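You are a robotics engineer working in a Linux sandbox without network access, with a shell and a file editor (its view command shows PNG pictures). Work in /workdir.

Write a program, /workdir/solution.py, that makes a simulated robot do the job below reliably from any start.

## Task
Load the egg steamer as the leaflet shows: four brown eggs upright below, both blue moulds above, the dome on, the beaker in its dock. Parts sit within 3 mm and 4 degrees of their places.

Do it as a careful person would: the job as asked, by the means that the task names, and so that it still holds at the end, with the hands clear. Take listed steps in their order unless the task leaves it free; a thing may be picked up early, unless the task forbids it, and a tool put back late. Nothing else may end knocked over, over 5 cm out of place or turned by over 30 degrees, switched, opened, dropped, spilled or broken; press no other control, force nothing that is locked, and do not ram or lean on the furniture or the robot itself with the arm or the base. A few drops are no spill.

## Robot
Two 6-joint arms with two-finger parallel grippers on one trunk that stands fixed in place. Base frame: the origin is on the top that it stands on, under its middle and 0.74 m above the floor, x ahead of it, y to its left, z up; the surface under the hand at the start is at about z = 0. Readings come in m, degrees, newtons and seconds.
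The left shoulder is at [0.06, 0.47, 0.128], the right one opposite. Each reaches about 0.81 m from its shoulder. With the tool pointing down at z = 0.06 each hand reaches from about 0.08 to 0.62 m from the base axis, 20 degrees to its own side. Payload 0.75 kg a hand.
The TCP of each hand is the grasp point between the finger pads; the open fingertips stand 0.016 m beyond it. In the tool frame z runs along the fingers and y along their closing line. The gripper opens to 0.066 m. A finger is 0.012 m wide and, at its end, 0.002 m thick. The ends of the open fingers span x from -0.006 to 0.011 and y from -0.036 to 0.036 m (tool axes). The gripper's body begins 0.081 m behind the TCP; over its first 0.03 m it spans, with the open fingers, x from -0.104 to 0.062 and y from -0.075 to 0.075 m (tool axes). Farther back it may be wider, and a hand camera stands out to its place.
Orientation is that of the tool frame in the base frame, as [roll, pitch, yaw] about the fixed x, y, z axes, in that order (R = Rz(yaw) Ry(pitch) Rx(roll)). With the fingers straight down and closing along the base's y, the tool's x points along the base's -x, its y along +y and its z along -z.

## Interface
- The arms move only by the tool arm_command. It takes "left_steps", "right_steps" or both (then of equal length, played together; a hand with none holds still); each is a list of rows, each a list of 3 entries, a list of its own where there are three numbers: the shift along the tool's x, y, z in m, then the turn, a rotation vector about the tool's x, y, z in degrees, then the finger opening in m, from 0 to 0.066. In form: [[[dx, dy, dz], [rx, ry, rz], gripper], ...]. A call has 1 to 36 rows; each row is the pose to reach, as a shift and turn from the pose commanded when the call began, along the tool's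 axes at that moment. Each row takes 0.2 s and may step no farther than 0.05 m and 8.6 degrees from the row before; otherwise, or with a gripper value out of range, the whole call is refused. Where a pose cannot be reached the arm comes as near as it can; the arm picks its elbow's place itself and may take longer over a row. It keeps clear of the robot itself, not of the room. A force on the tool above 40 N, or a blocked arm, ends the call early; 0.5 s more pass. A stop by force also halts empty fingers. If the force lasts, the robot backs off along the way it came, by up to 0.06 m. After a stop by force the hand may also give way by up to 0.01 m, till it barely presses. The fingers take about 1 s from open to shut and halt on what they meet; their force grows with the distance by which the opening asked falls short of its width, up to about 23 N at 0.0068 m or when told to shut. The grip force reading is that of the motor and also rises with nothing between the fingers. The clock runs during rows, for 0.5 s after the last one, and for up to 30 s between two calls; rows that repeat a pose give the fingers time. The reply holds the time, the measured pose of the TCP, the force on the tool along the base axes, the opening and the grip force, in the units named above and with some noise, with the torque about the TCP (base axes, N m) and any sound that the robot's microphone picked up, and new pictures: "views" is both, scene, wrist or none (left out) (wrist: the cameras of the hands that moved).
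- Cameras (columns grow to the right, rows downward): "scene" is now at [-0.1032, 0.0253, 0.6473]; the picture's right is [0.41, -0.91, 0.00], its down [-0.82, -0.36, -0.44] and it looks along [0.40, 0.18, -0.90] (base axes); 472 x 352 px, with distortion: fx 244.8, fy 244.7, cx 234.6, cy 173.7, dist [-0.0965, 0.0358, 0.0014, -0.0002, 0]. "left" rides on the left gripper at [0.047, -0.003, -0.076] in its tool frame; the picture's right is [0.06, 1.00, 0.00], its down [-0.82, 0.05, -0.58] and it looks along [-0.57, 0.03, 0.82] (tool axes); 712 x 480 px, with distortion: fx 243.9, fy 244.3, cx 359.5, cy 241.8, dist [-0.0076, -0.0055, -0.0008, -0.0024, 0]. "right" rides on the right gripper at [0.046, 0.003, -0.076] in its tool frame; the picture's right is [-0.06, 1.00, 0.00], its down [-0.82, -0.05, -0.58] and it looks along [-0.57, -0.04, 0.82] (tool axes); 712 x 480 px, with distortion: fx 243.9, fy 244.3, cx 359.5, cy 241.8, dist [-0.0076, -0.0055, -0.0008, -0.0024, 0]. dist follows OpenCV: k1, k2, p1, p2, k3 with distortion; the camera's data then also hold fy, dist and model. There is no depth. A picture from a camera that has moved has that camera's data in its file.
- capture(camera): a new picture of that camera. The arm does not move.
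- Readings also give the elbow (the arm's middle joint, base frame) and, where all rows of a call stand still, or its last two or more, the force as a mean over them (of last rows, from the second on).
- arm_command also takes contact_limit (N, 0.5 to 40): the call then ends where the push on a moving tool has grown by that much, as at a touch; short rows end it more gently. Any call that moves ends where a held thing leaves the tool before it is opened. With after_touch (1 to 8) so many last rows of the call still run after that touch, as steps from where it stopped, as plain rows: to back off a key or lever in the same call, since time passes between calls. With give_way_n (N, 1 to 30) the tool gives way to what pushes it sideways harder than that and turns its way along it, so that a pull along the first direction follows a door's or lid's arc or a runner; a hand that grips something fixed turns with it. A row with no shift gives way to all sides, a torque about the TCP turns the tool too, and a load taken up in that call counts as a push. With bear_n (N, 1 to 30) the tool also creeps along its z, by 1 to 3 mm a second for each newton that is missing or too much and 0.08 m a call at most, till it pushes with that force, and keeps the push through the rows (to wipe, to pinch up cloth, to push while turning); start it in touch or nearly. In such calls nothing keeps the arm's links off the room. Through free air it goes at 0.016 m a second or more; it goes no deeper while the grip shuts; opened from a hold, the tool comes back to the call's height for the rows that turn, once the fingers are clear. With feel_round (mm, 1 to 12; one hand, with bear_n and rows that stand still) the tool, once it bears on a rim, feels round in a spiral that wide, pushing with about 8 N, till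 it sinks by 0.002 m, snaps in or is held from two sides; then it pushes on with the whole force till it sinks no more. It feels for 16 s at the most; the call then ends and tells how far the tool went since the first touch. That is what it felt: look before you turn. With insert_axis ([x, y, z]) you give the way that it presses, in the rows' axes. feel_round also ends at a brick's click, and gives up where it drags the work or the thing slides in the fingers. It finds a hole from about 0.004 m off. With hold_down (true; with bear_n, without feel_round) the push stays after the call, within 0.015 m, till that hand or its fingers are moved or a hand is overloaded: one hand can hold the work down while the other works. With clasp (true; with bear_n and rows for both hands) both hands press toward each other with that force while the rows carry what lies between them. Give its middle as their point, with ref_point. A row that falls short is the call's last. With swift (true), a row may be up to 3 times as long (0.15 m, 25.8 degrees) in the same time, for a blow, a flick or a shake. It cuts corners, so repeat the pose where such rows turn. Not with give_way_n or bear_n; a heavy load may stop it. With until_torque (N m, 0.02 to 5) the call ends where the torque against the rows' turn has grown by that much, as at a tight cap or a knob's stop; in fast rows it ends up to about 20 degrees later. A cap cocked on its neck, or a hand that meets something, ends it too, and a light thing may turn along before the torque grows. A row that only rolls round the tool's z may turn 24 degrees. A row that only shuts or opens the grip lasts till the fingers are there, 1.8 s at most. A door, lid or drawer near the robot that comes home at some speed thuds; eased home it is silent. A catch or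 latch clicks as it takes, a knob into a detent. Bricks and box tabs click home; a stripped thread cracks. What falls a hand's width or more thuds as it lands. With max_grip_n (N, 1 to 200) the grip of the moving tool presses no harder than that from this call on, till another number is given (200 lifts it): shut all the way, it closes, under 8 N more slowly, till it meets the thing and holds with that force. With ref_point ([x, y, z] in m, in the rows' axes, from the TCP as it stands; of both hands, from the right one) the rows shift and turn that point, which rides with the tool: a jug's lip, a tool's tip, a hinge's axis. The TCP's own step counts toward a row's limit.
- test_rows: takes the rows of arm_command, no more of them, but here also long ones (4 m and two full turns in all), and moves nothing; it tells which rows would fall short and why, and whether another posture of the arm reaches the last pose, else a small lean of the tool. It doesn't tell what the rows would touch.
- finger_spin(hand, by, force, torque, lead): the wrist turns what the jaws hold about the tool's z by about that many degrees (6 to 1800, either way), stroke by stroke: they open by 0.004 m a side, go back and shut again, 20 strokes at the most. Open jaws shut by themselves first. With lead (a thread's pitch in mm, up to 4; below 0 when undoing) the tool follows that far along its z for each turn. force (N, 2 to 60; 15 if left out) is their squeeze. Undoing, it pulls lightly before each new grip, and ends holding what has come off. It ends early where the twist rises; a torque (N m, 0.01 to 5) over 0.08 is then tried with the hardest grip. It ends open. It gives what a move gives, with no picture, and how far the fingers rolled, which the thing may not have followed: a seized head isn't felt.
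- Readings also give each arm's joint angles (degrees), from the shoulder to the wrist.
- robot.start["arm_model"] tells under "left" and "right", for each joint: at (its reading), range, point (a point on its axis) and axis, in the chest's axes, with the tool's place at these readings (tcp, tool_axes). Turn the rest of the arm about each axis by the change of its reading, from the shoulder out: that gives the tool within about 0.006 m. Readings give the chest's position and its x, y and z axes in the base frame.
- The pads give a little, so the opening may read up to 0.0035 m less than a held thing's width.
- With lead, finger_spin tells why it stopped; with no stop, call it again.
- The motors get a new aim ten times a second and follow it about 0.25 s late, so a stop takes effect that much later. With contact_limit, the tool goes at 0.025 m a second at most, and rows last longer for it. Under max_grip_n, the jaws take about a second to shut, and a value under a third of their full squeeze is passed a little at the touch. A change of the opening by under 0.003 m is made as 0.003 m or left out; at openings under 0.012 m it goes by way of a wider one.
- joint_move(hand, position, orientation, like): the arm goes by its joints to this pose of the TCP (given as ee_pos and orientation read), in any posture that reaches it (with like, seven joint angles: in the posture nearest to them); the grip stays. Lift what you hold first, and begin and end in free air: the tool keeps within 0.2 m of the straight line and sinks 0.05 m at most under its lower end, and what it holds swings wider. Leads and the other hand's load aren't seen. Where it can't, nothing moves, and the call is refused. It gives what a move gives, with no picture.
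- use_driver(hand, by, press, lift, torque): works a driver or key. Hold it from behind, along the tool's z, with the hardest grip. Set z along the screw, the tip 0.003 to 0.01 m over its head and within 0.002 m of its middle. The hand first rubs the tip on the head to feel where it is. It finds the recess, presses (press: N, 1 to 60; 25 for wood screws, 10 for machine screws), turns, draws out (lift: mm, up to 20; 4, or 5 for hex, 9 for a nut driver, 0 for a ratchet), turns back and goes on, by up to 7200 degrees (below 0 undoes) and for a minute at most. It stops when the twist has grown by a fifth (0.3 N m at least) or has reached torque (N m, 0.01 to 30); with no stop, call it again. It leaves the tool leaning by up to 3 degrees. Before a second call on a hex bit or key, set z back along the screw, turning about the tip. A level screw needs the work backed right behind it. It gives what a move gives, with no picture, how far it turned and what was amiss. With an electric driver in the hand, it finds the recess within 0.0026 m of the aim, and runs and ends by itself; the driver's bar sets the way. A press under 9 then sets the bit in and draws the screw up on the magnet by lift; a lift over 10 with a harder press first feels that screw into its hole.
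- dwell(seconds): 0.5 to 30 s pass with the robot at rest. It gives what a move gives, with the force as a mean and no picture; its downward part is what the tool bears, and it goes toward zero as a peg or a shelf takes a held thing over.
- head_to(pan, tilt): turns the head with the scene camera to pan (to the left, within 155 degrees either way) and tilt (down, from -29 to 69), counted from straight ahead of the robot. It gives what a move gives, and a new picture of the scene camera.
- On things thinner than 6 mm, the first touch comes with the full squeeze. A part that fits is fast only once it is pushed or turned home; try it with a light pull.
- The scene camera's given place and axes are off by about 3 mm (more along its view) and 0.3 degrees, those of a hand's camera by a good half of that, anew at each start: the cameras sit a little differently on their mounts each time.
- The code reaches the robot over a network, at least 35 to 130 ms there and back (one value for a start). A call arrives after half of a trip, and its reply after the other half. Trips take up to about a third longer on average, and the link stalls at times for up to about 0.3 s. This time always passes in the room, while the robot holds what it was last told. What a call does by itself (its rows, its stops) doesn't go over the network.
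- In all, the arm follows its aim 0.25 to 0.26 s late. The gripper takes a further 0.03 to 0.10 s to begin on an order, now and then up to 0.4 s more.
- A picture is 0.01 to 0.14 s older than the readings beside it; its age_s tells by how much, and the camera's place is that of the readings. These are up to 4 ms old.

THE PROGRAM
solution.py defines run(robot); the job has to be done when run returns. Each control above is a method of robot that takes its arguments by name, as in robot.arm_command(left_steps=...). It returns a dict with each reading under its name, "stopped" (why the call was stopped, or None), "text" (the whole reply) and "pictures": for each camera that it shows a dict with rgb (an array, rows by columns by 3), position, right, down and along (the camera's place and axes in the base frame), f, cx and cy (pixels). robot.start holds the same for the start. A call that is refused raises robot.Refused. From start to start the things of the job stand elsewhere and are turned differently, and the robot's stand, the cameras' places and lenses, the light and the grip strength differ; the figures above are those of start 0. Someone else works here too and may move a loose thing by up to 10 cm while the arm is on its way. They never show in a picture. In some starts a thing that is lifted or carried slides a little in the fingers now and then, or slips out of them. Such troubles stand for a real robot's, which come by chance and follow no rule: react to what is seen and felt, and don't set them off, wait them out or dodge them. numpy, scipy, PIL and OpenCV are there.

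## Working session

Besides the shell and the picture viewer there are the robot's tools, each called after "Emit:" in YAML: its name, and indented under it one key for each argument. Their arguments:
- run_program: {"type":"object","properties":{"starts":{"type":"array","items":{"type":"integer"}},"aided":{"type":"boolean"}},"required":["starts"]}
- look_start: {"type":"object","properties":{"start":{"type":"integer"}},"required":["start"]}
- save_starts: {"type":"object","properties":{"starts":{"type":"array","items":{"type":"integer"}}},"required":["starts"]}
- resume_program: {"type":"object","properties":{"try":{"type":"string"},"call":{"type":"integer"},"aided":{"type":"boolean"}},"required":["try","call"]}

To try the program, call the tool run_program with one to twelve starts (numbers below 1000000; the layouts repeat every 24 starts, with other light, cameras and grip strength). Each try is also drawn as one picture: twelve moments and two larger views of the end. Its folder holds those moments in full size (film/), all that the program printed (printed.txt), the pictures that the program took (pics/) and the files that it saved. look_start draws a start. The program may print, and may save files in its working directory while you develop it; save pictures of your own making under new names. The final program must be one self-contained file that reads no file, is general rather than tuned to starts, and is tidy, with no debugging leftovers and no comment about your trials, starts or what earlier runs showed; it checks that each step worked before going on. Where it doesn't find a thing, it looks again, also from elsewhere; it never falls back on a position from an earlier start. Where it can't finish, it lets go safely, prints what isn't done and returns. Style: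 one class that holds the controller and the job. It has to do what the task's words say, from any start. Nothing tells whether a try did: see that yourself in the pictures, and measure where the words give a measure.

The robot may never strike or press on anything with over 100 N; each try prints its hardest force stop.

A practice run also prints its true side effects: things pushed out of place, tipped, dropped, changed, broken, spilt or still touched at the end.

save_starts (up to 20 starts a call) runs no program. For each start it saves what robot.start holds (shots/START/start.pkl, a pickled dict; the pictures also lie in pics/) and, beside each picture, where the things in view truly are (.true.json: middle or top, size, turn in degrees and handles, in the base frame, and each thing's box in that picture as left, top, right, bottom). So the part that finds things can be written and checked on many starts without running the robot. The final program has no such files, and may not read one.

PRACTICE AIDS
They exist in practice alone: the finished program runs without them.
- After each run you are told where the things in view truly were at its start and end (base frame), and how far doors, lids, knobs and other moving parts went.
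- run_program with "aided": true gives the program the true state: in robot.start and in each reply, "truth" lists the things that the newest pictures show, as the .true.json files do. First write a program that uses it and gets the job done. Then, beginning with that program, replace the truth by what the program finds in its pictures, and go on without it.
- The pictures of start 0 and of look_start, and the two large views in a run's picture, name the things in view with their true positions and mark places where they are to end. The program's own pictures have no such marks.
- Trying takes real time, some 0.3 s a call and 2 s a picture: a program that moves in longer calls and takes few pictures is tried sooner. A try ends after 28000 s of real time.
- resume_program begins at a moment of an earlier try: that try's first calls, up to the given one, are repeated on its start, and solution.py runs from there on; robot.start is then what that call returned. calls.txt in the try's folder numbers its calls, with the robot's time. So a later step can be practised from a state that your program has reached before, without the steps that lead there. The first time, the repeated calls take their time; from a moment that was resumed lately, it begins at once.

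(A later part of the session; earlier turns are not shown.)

Emit:
run_program:
  starts: [24,25,26,27,28,29,30,31,32,33,34,35]
  aided: true

```text
start 24: the program ran to its end; ended at 152 s after 82 calls; force stops 0; side effects: none; picture: runs/046_start24/film.png
truly, at the start (base frame, m): egg steamer base middle [0.367, 0.244, 0.031], turned -92.0 degrees; water pan middle [0.265, 0.435, 0.01], turned -90.0 degrees; egg rack middle [0.506, 0.58, 0.025], turned -165.0 degrees; brown egg middle [0.096, 0.021, 0.028], turned 125.0 degrees; brown egg middle [0.107, 0.098, 0.028], turned -41.0 degrees; brown egg middle [0.153, -0.089, 0.028], turned 26.0 degrees; brown egg middle [0.299, 0.011, 0.031], turned -90.0 degrees; upper tier middle [0.419, 0.047, 0.045], turned -86.0 degrees; blue egg bite mould middle [0.24, 0.165, 0.015], turned 22.0 degrees; blue egg bite mould middle [0.167, 0.287, 0.015], turned -49.0 degrees; steamer dome middle [0.266, 0.608, 0.034], turned 87.0 degrees; water beaker middle [0.128, 0.204, 0.03], turned 128.0 degrees; waffle iron base middle [0.382, -0.49, 0.045], turned -90.0 degrees; leaflet middle [0.619, -0.46, 0.133], turned -90.0 degrees; upper waffle plate middle [0.44, -0.305, 0.023], turned -90.0 degrees; lower waffle plate middle [0.305, -0.305, 0.006], turned -90.0 degrees
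truly, at the end (base frame, m): egg steamer base middle [0.367, 0.244, 0.031], turned -92.0 degrees; water pan middle [0.368, 0.265, 0.038], turned -92.0 degrees; egg rack middle [0.368, 0.266, 0.075], turned 88.0 degrees; brown egg middle [0.096, 0.021, 0.028], turned 125.0 degrees; brown egg middle [0.107, 0.098, 0.028], turned -41.0 degrees; brown egg middle [0.153, -0.089, 0.028], turned 26.0 degrees; brown egg middle [0.299, 0.011, 0.031], turned -90.0 degrees; upper tier middle [0.419, 0.047, 0.045], turned -86.0 degrees; blue egg bite mould middle [0.24, 0.165, 0.015], turned 22.0 degrees; blue egg bite mould middle [0.167, 0.287, 0.015], turned -49.0 degrees; steamer dome middle [0.266, 0.608, 0.034], turned 87.0 degrees; water beaker middle [0.128, 0.204, 0.03], turned 128.0 degrees; clamp knob middle [0.21, -0.4, 0.011], turned -90.0 degrees; waffle iron base middle [0.382, -0.49, 0.045], turned -90.0 degrees; pin cap middle [0.205, -0.34, 0.009], turned -90.0 degrees; drip tray middle [0.267, -0.64, 0.01], turned -90.0 degrees
Trouble: the base isn't where it was
Trouble: DEV drop
The steamer is loaded.
cpu 44.73785860700001 calls 83 pictures 33

start 25: the program ran to its end; ended at 176 s after 77 calls; force stops 0; side effects: none; picture: runs/046_start25/film.png
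truly, at the start (base frame, m): egg steamer base middle [0.383, 0.24, 0.031], turned -81.0 degrees; water pan middle [0.242, 0.437, 0.01], turned -90.0 degrees; egg rack middle [0.428, 0.455, 0.025], turned -89.0 degrees; brown egg middle [0.162, 0.128, 0.028], turned -5.0 degrees; brown egg middle [0.284, 0.037, 0.031], turned -96.0 degrees; brown egg middle [0.209, -0.024, 0.031], turned -96.0 degrees; brown egg middle [0.106, 0.195, 0.028], turned -160.0 degrees; upper tier middle [0.428, 0.01, 0.045], turned -87.0 degrees; blue egg bite mould middle [0.223, 0.304, 0.015], turned 164.0 degrees; blue egg bite mould middle [0.11, 0.315, 0.015], turned 89.0 degrees; steamer dome middle [0.241, 0.602, 0.034], turned 6.0 degrees; water beaker middle [0.255, 0.171, 0.03], turned 167.0 degrees; waffle iron base middle [0.382, -0.49, 0.045], turned -90.0 degrees; leaflet middle [0.619, -0.46, 0.133], turned -90.0 degrees; upper waffle plate middle [0.44, -0.305, 0.023], turned -90.0 degrees; lower waffle plate middle [0.305, -0.305, 0.006], turned -90.0 degrees
truly, at the end (base frame, m): egg steamer base middle [0.383, 0.24, 0.031], turned -81.0 degrees; water pan middle [0.242, 0.437, 0.01], turned -90.0 degrees; egg rack middle [0.393, 0.411, 0.055], turned -82.0 degrees; brown egg middle [0.162, 0.128, 0.028], turned -5.0 degrees; brown egg middle [0.284, 0.037, 0.031], turned -96.0 degrees; brown egg middle [0.209, -0.024, 0.031], turned -96.0 degrees; brown egg middle [0.106, 0.195, 0.028], turned -160.0 degrees; upper tier middle [0.428, 0.01, 0.045], turned -87.0 degrees; blue egg bite mould middle [0.223, 0.304, 0.015], turned 164.0 degrees; blue egg bite mould middle [0.11, 0.315, 0.015], turned 89.0 degrees; steamer dome middle [0.241, 0.602, 0.034], turned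 6.0 degrees; water beaker middle [0.255, 0.171, 0.03], turned 167.0 degrees; clamp knob middle [0.21, -0.4, 0.011], turned -90.0 degrees; waffle iron base middle [0.382, -0.49, 0.045], turned -90.0 degrees; pin cap middle [0.205, -0.34, 0.009], turned -90.0 degrees; drip tray middle [0.267, -0.64, 0.01], turned -90.0 degrees
Trouble: DEV drop
Trouble: no rack is found
Trouble: no rack is found
Not done: rack.
cpu 65.914859649 calls 78 pictures 34

start 26: the program ran to its end; ended at 342 s after 199 calls; force stops 0; side effects: none; picture: runs/046_start26/film.png
truly, at the start (base frame, m): egg steamer base middle [0.386, 0.137, 0.031], turned -91.0 degrees; water pan middle [0.273, 0.353, 0.01], turned -3.0 degrees; egg rack middle [0.427, 0.36, 0.025], turned -91.0 degrees; brown egg middle [0.1, 0.067, 0.028], turned -97.0 degrees; brown egg middle [0.134, -0.088, 0.028], turned 177.0 degrees; brown egg middle [0.135, -0.161, 0.028], turned -17.0 degrees; brown egg middle [0.299, -0.089, 0.031], turned -90.0 degrees; upper tier middle [0.411, -0.072, 0.045], turned -89.0 degrees; blue egg bite mould middle [0.25, 0.198, 0.015], turned 119.0 degrees; blue egg bite mould middle [0.095, 0.153, 0.015], turned -98.0 degrees; steamer dome middle [0.388, 0.519, 0.034], turned 0.0 degrees; water beaker middle [0.166, 0.09, 0.03], turned 120.0 degrees; wooden egg holder middle [0.265, -0.055, 0.01], turned -90.0 degrees; waffle iron top middle [0.344, -0.24, 0.012], turned -90.0 degrees; leaflet middle [0.616, 0.143, 0.133], turned -91.0 degrees; lamp cap middle [0.205, -0.38, 0.008], turned -90.0 degrees
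truly, at the end (base frame, m): egg steamer base middle [0.386, 0.137, 0.031], turned -91.0 degrees; water pan middle [0.273, 0.353, 0.01], turned -3.0 degrees; egg rack middle [0.387, 0.159, 0.075], turned -92.0 degrees; brown egg middle [0.416, 0.123, 0.067], turned -123.0 degrees; brown egg middle [0.358, 0.194, 0.066], turned -137.0 degrees; brown egg middle [0.356, 0.125, 0.066], turned 66.0 degrees; brown egg middle [0.418, 0.192, 0.067], turned -149.0 degrees; upper tier middle [0.412, 0.009, 0.072], turned -81.0 degrees; blue egg bite mould middle [0.25, 0.198, 0.015], turned 119.0 degrees; blue egg bite mould middle [0.095, 0.153, 0.015], turned -98.0 degrees; steamer dome middle [0.388, 0.519, 0.034], turned 0.0 degrees; water beaker middle [0.166, 0.09, 0.03], turned 120.0 degrees; clamp knob middle [0.21, -0.5, 0.011], turned -90.0 degrees; pin cap middle [0.205, -0.44, 0.009], turned -90.0 degrees; lower waffle plate middle [0.305, -0.405, 0.006], turned -90.0 degrees; lamp cap middle [0.205, -0.38, 0.008], turned -90.0 degrees
Trouble: the base isn't where it was
Trouble: the base isn't where it was
Trouble: the left arm was stopped: stopped in row 4 (left hand): the held thing left the tool; the commanded pose is now the measured one
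Trouble: DEV drop
Not done: egg, tier.
cpu 83.378408836 calls 200 pictures 84

start 27: the program ran to its end; ended at 276 s after 157 calls; force stops 0; side effects: none; picture: runs/046_start27/film.png
truly, at the start (base frame, m): egg steamer base middle [0.39, 0.128, 0.031], turned -94.0 degrees; water pan middle [0.253, 0.328, 0.01], turned -91.0 degrees; egg rack middle [0.413, 0.327, 0.025], turned -97.0 degrees; brown egg middle [0.159, 0.103, 0.028], turned -129.0 degrees; brown egg middle [0.125, -0.093, 0.028], turned -163.0 degrees; brown egg middle [0.106, -0.008, 0.028], turned 42.0 degrees; brown egg middle [0.212, -0.177, 0.028], turned 129.0 degrees; upper tier middle [0.415, -0.08, 0.045], turned -87.0 degrees; blue egg bite mould middle [0.218, 0.209, 0.015], turned -5.0 degrees; blue egg bite mould middle [0.233, 0.111, 0.015], turned -96.0 degrees; steamer dome middle [0.426, 0.514, 0.034], turned -19.0 degrees; water beaker middle [0.132, 0.292, 0.03], turned 97.0 degrees; wooden egg holder middle [0.265, -0.055, 0.01], turned -90.0 degrees; waffle iron top middle [0.344, -0.24, 0.012], turned -90.0 degrees; leaflet middle [0.612, 0.106, 0.133], turned -90.0 degrees; lower waffle plate middle [0.305, -0.405, 0.006], turned -90.0 degrees
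truly, at the end (base frame, m): egg steamer base middle [0.39, 0.128, 0.031], turned -94.0 degrees; water pan middle [0.253, 0.328, 0.01], turned -91.0 degrees; egg rack middle [0.391, 0.151, 0.075], turned -93.0 degrees; brown egg middle [0.159, 0.103, 0.028], turned -129.0 degrees; brown egg middle [0.125, -0.093, 0.028], turned -163.0 degrees; brown egg middle [0.106, -0.008, 0.028], turned 42.0 degrees; brown egg middle [0.212, -0.177, 0.028], turned 129.0 degrees; upper tier middle [0.391, 0.151, 0.099], turned -93.0 degrees; blue egg bite mould middle [0.389, 0.114, 0.125], turned -3.0 degrees; blue egg bite mould middle [0.393, 0.186, 0.125], turned -106.0 degrees; steamer dome middle [0.445, 0.409, 0.035], turned 132.0 degrees; water beaker middle [0.132, 0.292, 0.03], turned 97.0 degrees; clamp knob middle [0.21, -0.5, 0.011], turned -90.0 degrees; pin cap middle [0.205, -0.44, 0.009], turned -90.0 degrees; lamp cap middle [0.205, -0.38, 0.008], turned -90.0 degrees; lower waffle plate middle [0.305, -0.405, 0.006], turned -90.0 degrees
Trouble: DEV drop
Trouble: the dome isn't where it was
Trouble: no dome is found
Not done: dome.
cpu 66.196435756 calls 158 pictures 61

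start 28: the program ran to its end; ended at 94 s after 37 calls; force stops 0; side effects: none; picture: runs/046_start28/film.png
truly, at the start (base frame, m): egg steamer base middle [0.371, 0.125, 0.031], turned -89.0 degrees; water pan middle [0.11, 0.278, 0.01], turned 151.0 degrees; egg rack middle [0.418, 0.312, 0.025], turned -179.0 degrees; brown egg middle [0.116, 0.151, 0.028], turned -32.0 degrees; brown egg middle [0.122, 0.06, 0.028], turned -37.0 degrees; brown egg middle [0.25, 0.263, 0.028], turned 13.0 degrees; brown egg middle [0.309, -0.091, 0.031], turned -86.0 degrees; upper tier middle [0.43, -0.07, 0.045], turned -90.0 degrees; blue egg bite mould middle [0.247, 0.347, 0.015], turned 84.0 degrees; blue egg bite mould middle [0.198, 0.121, 0.015], turned -69.0 degrees; steamer dome middle [0.279, 0.513, 0.034], turned -99.0 degrees; water beaker middle [0.143, -0.103, 0.03], turned 2.0 degrees; wooden egg holder middle [0.273, -0.06, 0.01], turned -86.0 degrees; waffle iron top middle [0.344, -0.24, 0.012], turned -90.0 degrees; leaflet middle [0.606, 0.183, 0.133], turned -90.0 degrees; lamp cap middle [0.205, -0.38, 0.008], turned -90.0 degrees
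truly, at the end (base frame, m): egg steamer base middle [0.371, 0.125, 0.031], turned -89.0 degrees; water pan middle [0.333, 0.145, 0.062], turned 99.0 degrees; egg rack middle [0.418, 0.312, 0.025], turned -179.0 degrees; brown egg middle [0.116, 0.151, 0.028], turned -32.0 degrees; brown egg middle [0.122, 0.06, 0.028], turned -37.0 degrees; brown egg middle [0.25, 0.263, 0.028], turned 13.0 degrees; brown egg middle [0.309, -0.091, 0.031], turned -86.0 degrees; upper tier middle [0.43, -0.07, 0.045], turned -90.0 degrees; blue egg bite mould middle [0.247, 0.347, 0.015], turned 84.0 degrees; blue egg bite mould middle [0.198, 0.121, 0.015], turned -69.0 degrees; steamer dome middle [0.279, 0.513, 0.034], turned -99.0 degrees; water beaker middle [0.143, -0.103, 0.03], turned 2.0 degrees; clamp knob middle [0.21, -0.5, 0.011], turned -90.0 degrees; pin cap middle [0.205, -0.44, 0.009], turned -90.0 degrees; lower waffle plate middle [0.305, -0.405, 0.006], turned -90.0 degrees; lamp cap middle [0.205, -0.38, 0.008], turned -90.0 degrees
Trouble: DEV drop
Trouble: the pan isn't where it was
Not done: pan, rack.
cpu 29.239330106999997 calls 38 pictures 16

start 29: the program ran to its end; ended at 172 s after 75 calls; force stops 0; side effects: none; picture: runs/046_start29/film.png
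truly, at the start (base frame, m): egg steamer base middle [0.349, 0.238, 0.031], turned -88.0 degrees; water pan middle [0.254, 0.446, 0.01], turned 72.0 degrees; egg rack middle [0.419, 0.447, 0.025], turned -90.0 degrees; brown egg middle [0.223, 0.183, 0.028], turned -158.0 degrees; brown egg middle [0.149, -0.049, 0.028], turned -29.0 degrees; brown egg middle [0.231, 0.011, 0.031], turned -90.0 degrees; brown egg middle [0.299, 0.011, 0.031], turned -90.0 degrees; upper tier middle [0.546, 0.046, 0.045], turned -84.0 degrees; blue egg bite mould middle [0.103, 0.261, 0.015], turned 178.0 degrees; blue egg bite mould middle [0.213, 0.264, 0.015], turned -14.0 degrees; steamer dome middle [0.295, 0.61, 0.034], turned 4.0 degrees; water beaker middle [0.151, 0.072, 0.03], turned 164.0 degrees; waffle iron base middle [0.382, -0.49, 0.045], turned -90.0 degrees; leaflet middle [0.619, -0.46, 0.133], turned -90.0 degrees; upper waffle plate middle [0.44, -0.305, 0.023], turned -90.0 degrees; lower waffle plate middle [0.305, -0.305, 0.006], turned -90.0 degrees
truly, at the end (base frame, m): egg steamer base middle [0.349, 0.238, 0.031], turned -88.0 degrees; water pan middle [0.254, 0.446, 0.01], turned 72.0 degrees; egg rack middle [0.333, 0.297, 0.086], turned -96.0 degrees; brown egg middle [0.223, 0.183, 0.028], turned -158.0 degrees; brown egg middle [0.149, -0.049, 0.028], turned -29.0 degrees; brown egg middle [0.231, 0.011, 0.031], turned -90.0 degrees; brown egg middle [0.299, 0.011, 0.031], turned -90.0 degrees; upper tier middle [0.546, 0.046, 0.045], turned -84.0 degrees; blue egg bite mould middle [0.103, 0.261, 0.015], turned 178.0 degrees; blue egg bite mould middle [0.213, 0.264, 0.015], turned -14.0 degrees; steamer dome middle [0.295, 0.61, 0.034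], turned 4.0 degrees; water beaker middle [0.151, 0.072, 0.03], turned 164.0 degrees; clamp knob middle [0.21, -0.4, 0.011], turned -90.0 degrees; waffle iron base middle [0.382, -0.49, 0.045], turned -90.0 degrees; pin cap middle [0.205, -0.34, 0.009], turned -90.0 degrees; drip tray middle [0.267, -0.64, 0.01], turned -90.0 degrees
Trouble: DEV drop
Trouble: no rack is found
Trouble: no rack is found
Not done: rack.
cpu 66.671631867 calls 76 pictures 34

start 30: the program ran to its end; ended at 373 s after 189 calls; force stops 0; side effects: none; picture: runs/046_start30/film.png
truly, at the start (base frame, m): egg steamer base middle [0.355, 0.152, 0.031], turned -90.0 degrees; water pan middle [0.192, 0.33, 0.01], turned -84.0 degrees; egg rack middle [0.404, 0.348, 0.025], turned -87.0 degrees; brown egg middle [0.046, -0.098, 0.028], turned 109.0 degrees; brown egg middle [0.286, -0.007, 0.031], turned -94.0 degrees; brown egg middle [0.118, -0.018, 0.028], turned 14.0 degrees; brown egg middle [0.281, -0.075, 0.031], turned -94.0 degrees; upper tier middle [0.433, -0.087, 0.045], turned -92.0 degrees; blue egg bite mould middle [0.138, 0.182, 0.015], turned 46.0 degrees; blue egg bite mould middle [0.221, 0.152, 0.015], turned -162.0 degrees; steamer dome middle [0.35, 0.506, 0.034], turned 89.0 degrees; water beaker middle [0.238, 0.073, 0.03], turned 81.0 degrees; wooden egg holder middle [0.25, -0.038, 0.01], turned -94.0 degrees; waffle iron top middle [0.344, -0.24, 0.012], turned -90.0 degrees; leaflet middle [0.616, 0.145, 0.133], turned -91.0 degrees; lamp cap middle [0.205, -0.38, 0.008], turned -90.0 degrees
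truly, at the end (base frame, m): egg steamer base middle [0.355, 0.152, 0.031], turned -90.0 degrees; water pan middle [0.192, 0.33, 0.01], turned -84.0 degrees; egg rack middle [0.355, 0.174, 0.075], turned -90.0 degrees; brown egg middle [0.385, 0.208, 0.067], turned -154.0 degrees; brown egg middle [0.325, 0.208, 0.067], turned -80.0 degrees; brown egg middle [0.385, 0.14, 0.066], turned 68.0 degrees; brown egg middle [0.325, 0.14, 0.066], turned -22.0 degrees; upper tier middle [0.291, 0.066, 0.094], turned -79.0 degrees; blue egg bite mould middle [0.138, 0.182, 0.015], turned 46.0 degrees; blue egg bite mould middle [0.221, 0.152, 0.015], turned -162.0 degrees; steamer dome middle [0.35, 0.506, 0.034], turned 89.0 degrees; water beaker middle [0.238, 0.114, 0.017], turned 113.0 degrees; clamp knob middle [0.21, -0.5, 0.011], turned -90.0 degrees; pin cap middle [0.205, -0.44, 0.009], turned -90.0 degrees; lower waffle plate middle [0.305, -0.405, 0.006], turned -90.0 degrees; lamp cap middle [0.205, -0.38, 0.008], turned -90.0 degrees
Trouble: DEV drop
Trouble: no tier is found
Not done: egg, tier.
cpu 111.502012815 calls 190 pictures 75

start 31: the program ran to its end; ended at 225 s after 131 calls; force stops 0; side effects: none; picture: runs/046_start31/film.png
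truly, at the start (base frame, m): egg steamer base middle [0.335, 0.249, 0.031], turned -93.0 degrees; water pan middle [0.265, 0.435, 0.01], turned -90.0 degrees; egg rack middle [0.415, 0.448, 0.025], turned -89.0 degrees; brown egg middle [0.246, 0.062, 0.031], turned -85.0 degrees; brown egg middle [0.314, 0.069, 0.031], turned -85.0 degrees; brown egg middle [0.252, -0.006, 0.031], turned -85.0 degrees; brown egg middle [0.057, 0.111, 0.028], turned 175.0 degrees; upper tier middle [0.43, 0.03, 0.045], turned -90.0 degrees; blue egg bite mould middle [0.204, 0.319, 0.015], turned 125.0 degrees; blue egg bite mould middle [0.189, 0.167, 0.015], turned -2.0 degrees; steamer dome middle [0.31, 0.609, 0.034], turned -9.0 degrees; water beaker middle [0.129, 0.238, 0.03], turned -91.0 degrees; waffle iron base middle [0.382, -0.49, 0.045], turned -90.0 degrees; leaflet middle [0.619, -0.46, 0.133], turned -90.0 degrees; upper waffle plate middle [0.44, -0.305, 0.023], turned -90.0 degrees; lower waffle plate middle [0.305, -0.305, 0.006], turned -90.0 degrees
truly, at the end (base frame, m): egg steamer base middle [0.335, 0.249, 0.031], turned -93.0 degrees; water pan middle [0.27, 0.435, 0.01], turned -88.0 degrees; egg rack middle [0.336, 0.27, 0.075], turned -93.0 degrees; brown egg middle [0.246, 0.062, 0.031], turned -85.0 degrees; brown egg middle [0.314, 0.069, 0.031], turned -85.0 degrees; brown egg middle [0.252, -0.006, 0.031], turned -85.0 degrees; brown egg middle [0.057, 0.111, 0.028], turned 175.0 degrees; upper tier middle [0.337, 0.271, 0.099], turned -93.0 degrees; blue egg bite mould middle [0.339, 0.306, 0.125], turned 112.0 degrees; blue egg bite mould middle [0.335, 0.235, 0.125], turned 1.0 degrees; steamer dome middle [0.248, 0.452, 0.038], turned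 -153.0 degrees; water beaker middle [0.129, 0.238, 0.03], turned -91.0 degrees; clamp knob middle [0.21, -0.4, 0.011], turned -90.0 degrees; waffle iron base middle [0.382, -0.49, 0.045], turned -90.0 degrees; pin cap middle [0.205, -0.34, 0.009], turned -90.0 degrees; drip tray middle [0.267, -0.64, 0.01], turned -90.0 degrees
Trouble: DEV drop
Trouble: the dome isn't where it was
Trouble: the dome isn't where it was
Not done: dome.
cpu 47.793285435 calls 132 pictures 52

start 32: the program ran to its end; ended at 80 s after 37 calls; force stops 0; side effects: none; picture: runs/046_start32/film.png
truly, at the start (base frame, m): egg steamer base middle [0.349, 0.232, 0.031], turned -93.0 degrees; water pan middle [0.223, 0.439, 0.01], turned 93.0 degrees; egg rack middle [0.42, 0.44, 0.025], turned -90.0 degrees; brown egg middle [0.228, 0.19, 0.028], turned 94.0 degrees; brown egg middle [0.299, 0.079, 0.031], turned -90.0 degrees; brown egg middle [0.06, 0.123, 0.028], turned 8.0 degrees; brown egg middle [0.138, 0.064, 0.028], turned -22.0 degrees; upper tier middle [0.431, 0.029, 0.045], turned -89.0 degrees; blue egg bite mould middle [0.199, 0.267, 0.015], turned 5.0 degrees; blue egg bite mould middle [0.143, -0.03, 0.015], turned -171.0 degrees; steamer dome middle [0.357, 0.616, 0.034], turned 143.0 degrees; water beaker middle [0.123, 0.184, 0.03], turned -59.0 degrees; waffle iron base middle [0.382, -0.49, 0.045], turned -90.0 degrees; leaflet middle [0.619, -0.46, 0.133], turned -90.0 degrees; upper waffle plate middle [0.44, -0.305, 0.023], turned -90.0 degrees; lower waffle plate middle [0.305, -0.305, 0.006], turned -90.0 degrees
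truly, at the end (base frame, m): egg steamer base middle [0.349, 0.232, 0.031], turned -93.0 degrees; water pan middle [0.226, 0.357, 0.024], turned 130.0 degrees; egg rack middle [0.42, 0.44, 0.025], turned -90.0 degrees; brown egg middle [0.228, 0.19, 0.028], turned 94.0 degrees; brown egg middle [0.299, 0.079, 0.031], turned -90.0 degrees; brown egg middle [0.06, 0.123, 0.028], turned 8.0 degrees; brown egg middle [0.138, 0.064, 0.028], turned -22.0 degrees; upper tier middle [0.431, 0.029, 0.045], turned -89.0 degrees; blue egg bite mould middle [0.199, 0.267, 0.015], turned 5.0 degrees; blue egg bite mould middle [0.143, -0.03, 0.015], turned -171.0 degrees; steamer dome middle [0.357, 0.616, 0.034], turned 143.0 degrees; water beaker middle [0.123, 0.184, 0.03], turned -59.0 degrees; clamp knob middle [0.21, -0.4, 0.011], turned -90.0 degrees; waffle iron base middle [0.382, -0.49, 0.045], turned -90.0 degrees; pin cap middle [0.205, -0.34, 0.009], turned -90.0 degrees; lower waffle plate middle [0.305, -0.305, 0.006], turned -90.0 degrees
Trouble: DEV drop
Trouble: the pan isn't where it was
Not done: pan, rack.
cpu 27.237573941999997 calls 38 pictures 16

start 33: the program ran to its end; ended at 121 s after 54 calls; force stops 0; side effects: none; picture: runs/046_start33/film.png
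truly, at the start (base frame, m): egg steamer base middle [0.389, 0.19, 0.031], turned -84.0 degrees; water pan middle [0.264, 0.383, 0.01], turned -92.0 degrees; egg rack middle [0.422, 0.414, 0.025], turned -94.0 degrees; brown egg middle [0.129, 0.123, 0.028], turned 7.0 degrees; brown egg middle [0.079, 0.056, 0.028], turned -110.0 degrees; brown egg middle [0.223, -0.044, 0.031], turned -80.0 degrees; brown egg middle [0.14, -0.122, 0.028], turned 5.0 degrees; upper tier middle [0.415, -0.011, 0.045], turned -88.0 degrees; blue egg bite mould middle [0.105, 0.261, 0.015], turned -93.0 degrees; blue egg bite mould middle [0.233, 0.24, 0.015], turned -130.0 degrees; steamer dome middle [0.249, 0.55, 0.034], turned 154.0 degrees; water beaker middle [0.245, 0.112, 0.03], turned 52.0 degrees; waffle iron base middle [0.382, -0.54, 0.045], turned -90.0 degrees; upper waffle plate middle [0.44, -0.355, 0.023], turned -90.0 degrees; lower waffle plate middle [0.305, -0.355, 0.006], turned -90.0 degrees; leaflet middle [0.619, -0.51, 0.133], turned -90.0 degrees
truly, at the end (base frame, m): egg steamer base middle [0.389, 0.19, 0.031], turned -84.0 degrees; water pan middle [0.264, 0.383, 0.01], turned -92.0 degrees; egg rack middle [0.387, 0.255, 0.086], turned -86.0 degrees; brown egg middle [0.129, 0.123, 0.028], turned 7.0 degrees; brown egg middle [0.079, 0.056, 0.028], turned -110.0 degrees; brown egg middle [0.223, -0.044, 0.031], turned -80.0 degrees; brown egg middle [0.14, -0.122, 0.028], turned 5.0 degrees; upper tier middle [0.415, -0.011, 0.045], turned -88.0 degrees; blue egg bite mould middle [0.105, 0.261, 0.015], turned -93.0 degrees; blue egg bite mould middle [0.233, 0.24, 0.015], turned -130.0 degrees; steamer dome middle [0.249, 0.55, 0.034], turned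 154.0 degrees; water beaker middle [0.245, 0.112, 0.03], turned 52.0 degrees; clamp knob middle [0.21, -0.45, 0.011], turned -90.0 degrees; pin cap middle [0.205, -0.39, 0.009], turned -90.0 degrees; waffle iron base middle [0.382, -0.54, 0.045], turned -90.0 degrees; lower waffle plate middle [0.305, -0.355, 0.006], turned -90.0 degrees
Trouble: DEV drop
Trouble: no rack is found
Not done: rack.
cpu 44.162207006 calls 55 pictures 24

start 34: the program ran to its end; ended at 407 s after 211 calls; force stops 0; side effects: none; picture: runs/046_start34/film.png
truly, at the start (base frame, m): egg steamer base middle [0.368, 0.238, 0.031], turned -96.0 degrees; water pan middle [0.265, 0.435, 0.01], turned -90.0 degrees; egg rack middle [0.42, 0.44, 0.025], turned -90.0 degrees; brown egg middle [0.221, 0.262, 0.028], turned -22.0 degrees; brown egg middle [0.115, 0.207, 0.028], turned 154.0 degrees; brown egg middle [0.231, 0.011, 0.031], turned -90.0 degrees; brown egg middle [0.299, 0.011, 0.031], turned -90.0 degrees; upper tier middle [0.415, 0.024, 0.045], turned -98.0 degrees; blue egg bite mould middle [0.135, 0.126, 0.015], turned 63.0 degrees; blue egg bite mould middle [0.112, -0.021, 0.015], turned -37.0 degrees; steamer dome middle [0.299, 0.615, 0.034], turned 43.0 degrees; water beaker middle [0.16, 0.382, 0.03], turned 92.0 degrees; waffle iron base middle [0.382, -0.49, 0.045], turned -90.0 degrees; leaflet middle [0.619, -0.46, 0.133], turned -90.0 degrees; upper waffle plate middle [0.44, -0.305, 0.023], turned -90.0 degrees; clamp knob middle [0.21, -0.4, 0.011], turned -90.0 degrees
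truly, at the end (base frame, m): egg steamer base middle [0.425, 0.246, 0.031], turned -94.0 degrees; water pan middle [0.265, 0.435, 0.01], turned -90.0 degrees; egg rack middle [0.426, 0.269, 0.075], turned -94.0 degrees; brown egg middle [0.452, 0.233, 0.067], turned 13.0 degrees; brown egg middle [0.399, 0.305, 0.066], turned -161.0 degrees; brown egg middle [0.458, 0.301, 0.066], turned -48.0 degrees; brown egg middle [0.393, 0.237, 0.067], turned -56.0 degrees; upper tier middle [0.179, 0.268, 0.043], turned -8.0 degrees; blue egg bite mould middle [0.133, 0.125, 0.015], turned 63.0 degrees; blue egg bite mould middle [0.112, -0.021, 0.015], turned -37.0 degrees; steamer dome middle [0.299, 0.615, 0.034], turned 43.0 degrees; water beaker middle [0.16, 0.382, 0.03], turned 92.0 degrees; clamp knob middle [0.21, -0.4, 0.011], turned -90.0 degrees; waffle iron base middle [0.382, -0.49, 0.045], turned -90.0 degrees; pin cap middle [0.205, -0.34, 0.009], turned -90.0 degrees; drip tray middle [0.267, -0.64, 0.01], turned -90.0 degrees
Trouble: the base isn't where it was
Trouble: DEV drop
Trouble: no tier is found
Trouble: no tier is found
Not done: tier.
cpu 110.22744480600001 calls 212 pictures 89

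start 35: the program ran to its end; ended at 301 s after 178 calls; force stops 0; side effects: none; picture: runs/046_start35/film.png
truly, at the start (base frame, m): egg steamer base middle [0.391, 0.229, 0.031], turned -86.0 degrees; water pan middle [0.272, 0.435, 0.01], turned -93.0 degrees; egg rack middle [0.42, 0.44, 0.025], turned -90.0 degrees; brown egg middle [0.243, 0.252, 0.028], turned 115.0 degrees; brown egg middle [0.116, 0.073, 0.028], turned 52.0 degrees; brown egg middle [0.243, -0.01, 0.031], turned -87.0 degrees; brown egg middle [0.203, -0.104, 0.028], turned 5.0 degrees; upper tier middle [0.43, 0.03, 0.045], turned -90.0 degrees; blue egg bite mould middle [0.124, 0.356, 0.015], turned 118.0 degrees; blue egg bite mould middle [0.138, 0.253, 0.015], turned -44.0 degrees; steamer dome middle [0.335, 0.616, 0.034], turned -146.0 degrees; water beaker middle [0.223, 0.174, 0.03], turned -23.0 degrees; waffle iron base middle [0.382, -0.49, 0.045], turned -90.0 degrees; leaflet middle [0.619, -0.46, 0.133], turned -90.0 degrees; upper waffle plate middle [0.44, -0.305, 0.023], turned -90.0 degrees; lower waffle plate middle [0.305, -0.305, 0.006], turned -90.0 degrees
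truly, at the end (base frame, m): egg steamer base middle [0.391, 0.229, 0.031], turned -86.0 degrees; water pan middle [0.272, 0.435, 0.01], turned -93.0 degrees; egg rack middle [0.39, 0.251, 0.075], turned -86.0 degrees; brown egg middle [0.176, 0.186, 0.022], turned 18.0 degrees; brown egg middle [0.116, 0.073, 0.028], turned 52.0 degrees; brown egg middle [0.243, -0.01, 0.031], turned -87.0 degrees; brown egg middle [0.203, -0.104, 0.028], turned 5.0 degrees; upper tier middle [0.389, 0.252, 0.099], turned -86.0 degrees; blue egg bite mould middle [0.386, 0.288, 0.125], turned 140.0 degrees; blue egg bite mould middle [0.391, 0.216, 0.125], turned -18.0 degrees; steamer dome middle [0.114, 0.296, 0.035], turned 90.0 degrees; water beaker middle [0.223, 0.174, 0.03], turned -23.0 degrees; clamp knob middle [0.21, -0.4, 0.011], turned -90.0 degrees; waffle iron base middle [0.382, -0.49, 0.045], turned -90.0 degrees; pin cap middle [0.205, -0.34, 0.009], turned -90.0 degrees; drip tray middle [0.267, -0.64, 0.01], turned -90.0 degrees
Trouble: the mould doesn't sit well
Trouble: the mould doesn't sit well
Trouble: DEV drop
Trouble: the dome isn't where it was
Not done: mould, dome.
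cpu 59.02123335 calls 179 pictures 70
```

```bash
cd /workdir; ls; ls runs | tail -15; wc -l dev/src/*; cat dev/build.sh; cat dev/hook.sh
```

```text
dev
pics
runs
shots
solution.py
start0
tools
v
044_start98
044_start99
045_start82
046_start24
046_start25
046_start26
046_start27
046_start28
046_start29
046_start30
046_start31
046_start32
046_start33
046_start34
046_start35
   214 dev/src/p1_geometry.py
   261 dev/src/p2_shapes.py
   274 dev/src/p3_vision.py
   812 dev/src/p4_job.py
   481 dev/src/p5_job.py
  2042 total
#!/bin/sh
# dev/sol.py = clean program; solution.py = with dev logging unless "final"
cd /workdir; cat dev/src/p*.py > dev/sol.py
if [ "$1" = final ]; then cp dev/sol.py solution.py; else cat dev/sol.py dev/devlog.py > solution.py; fi
#!/bin/sh
# hook.sh "{'egg':2}" "'tier'"
cd /workdir; dev/build.sh; sed -i "s/^DROP, STOP = .*# HOOKS/DROP, STOP = $1, ${2:-None}/" solution.py; grep -n "^DROP, STOP" solution.py
```

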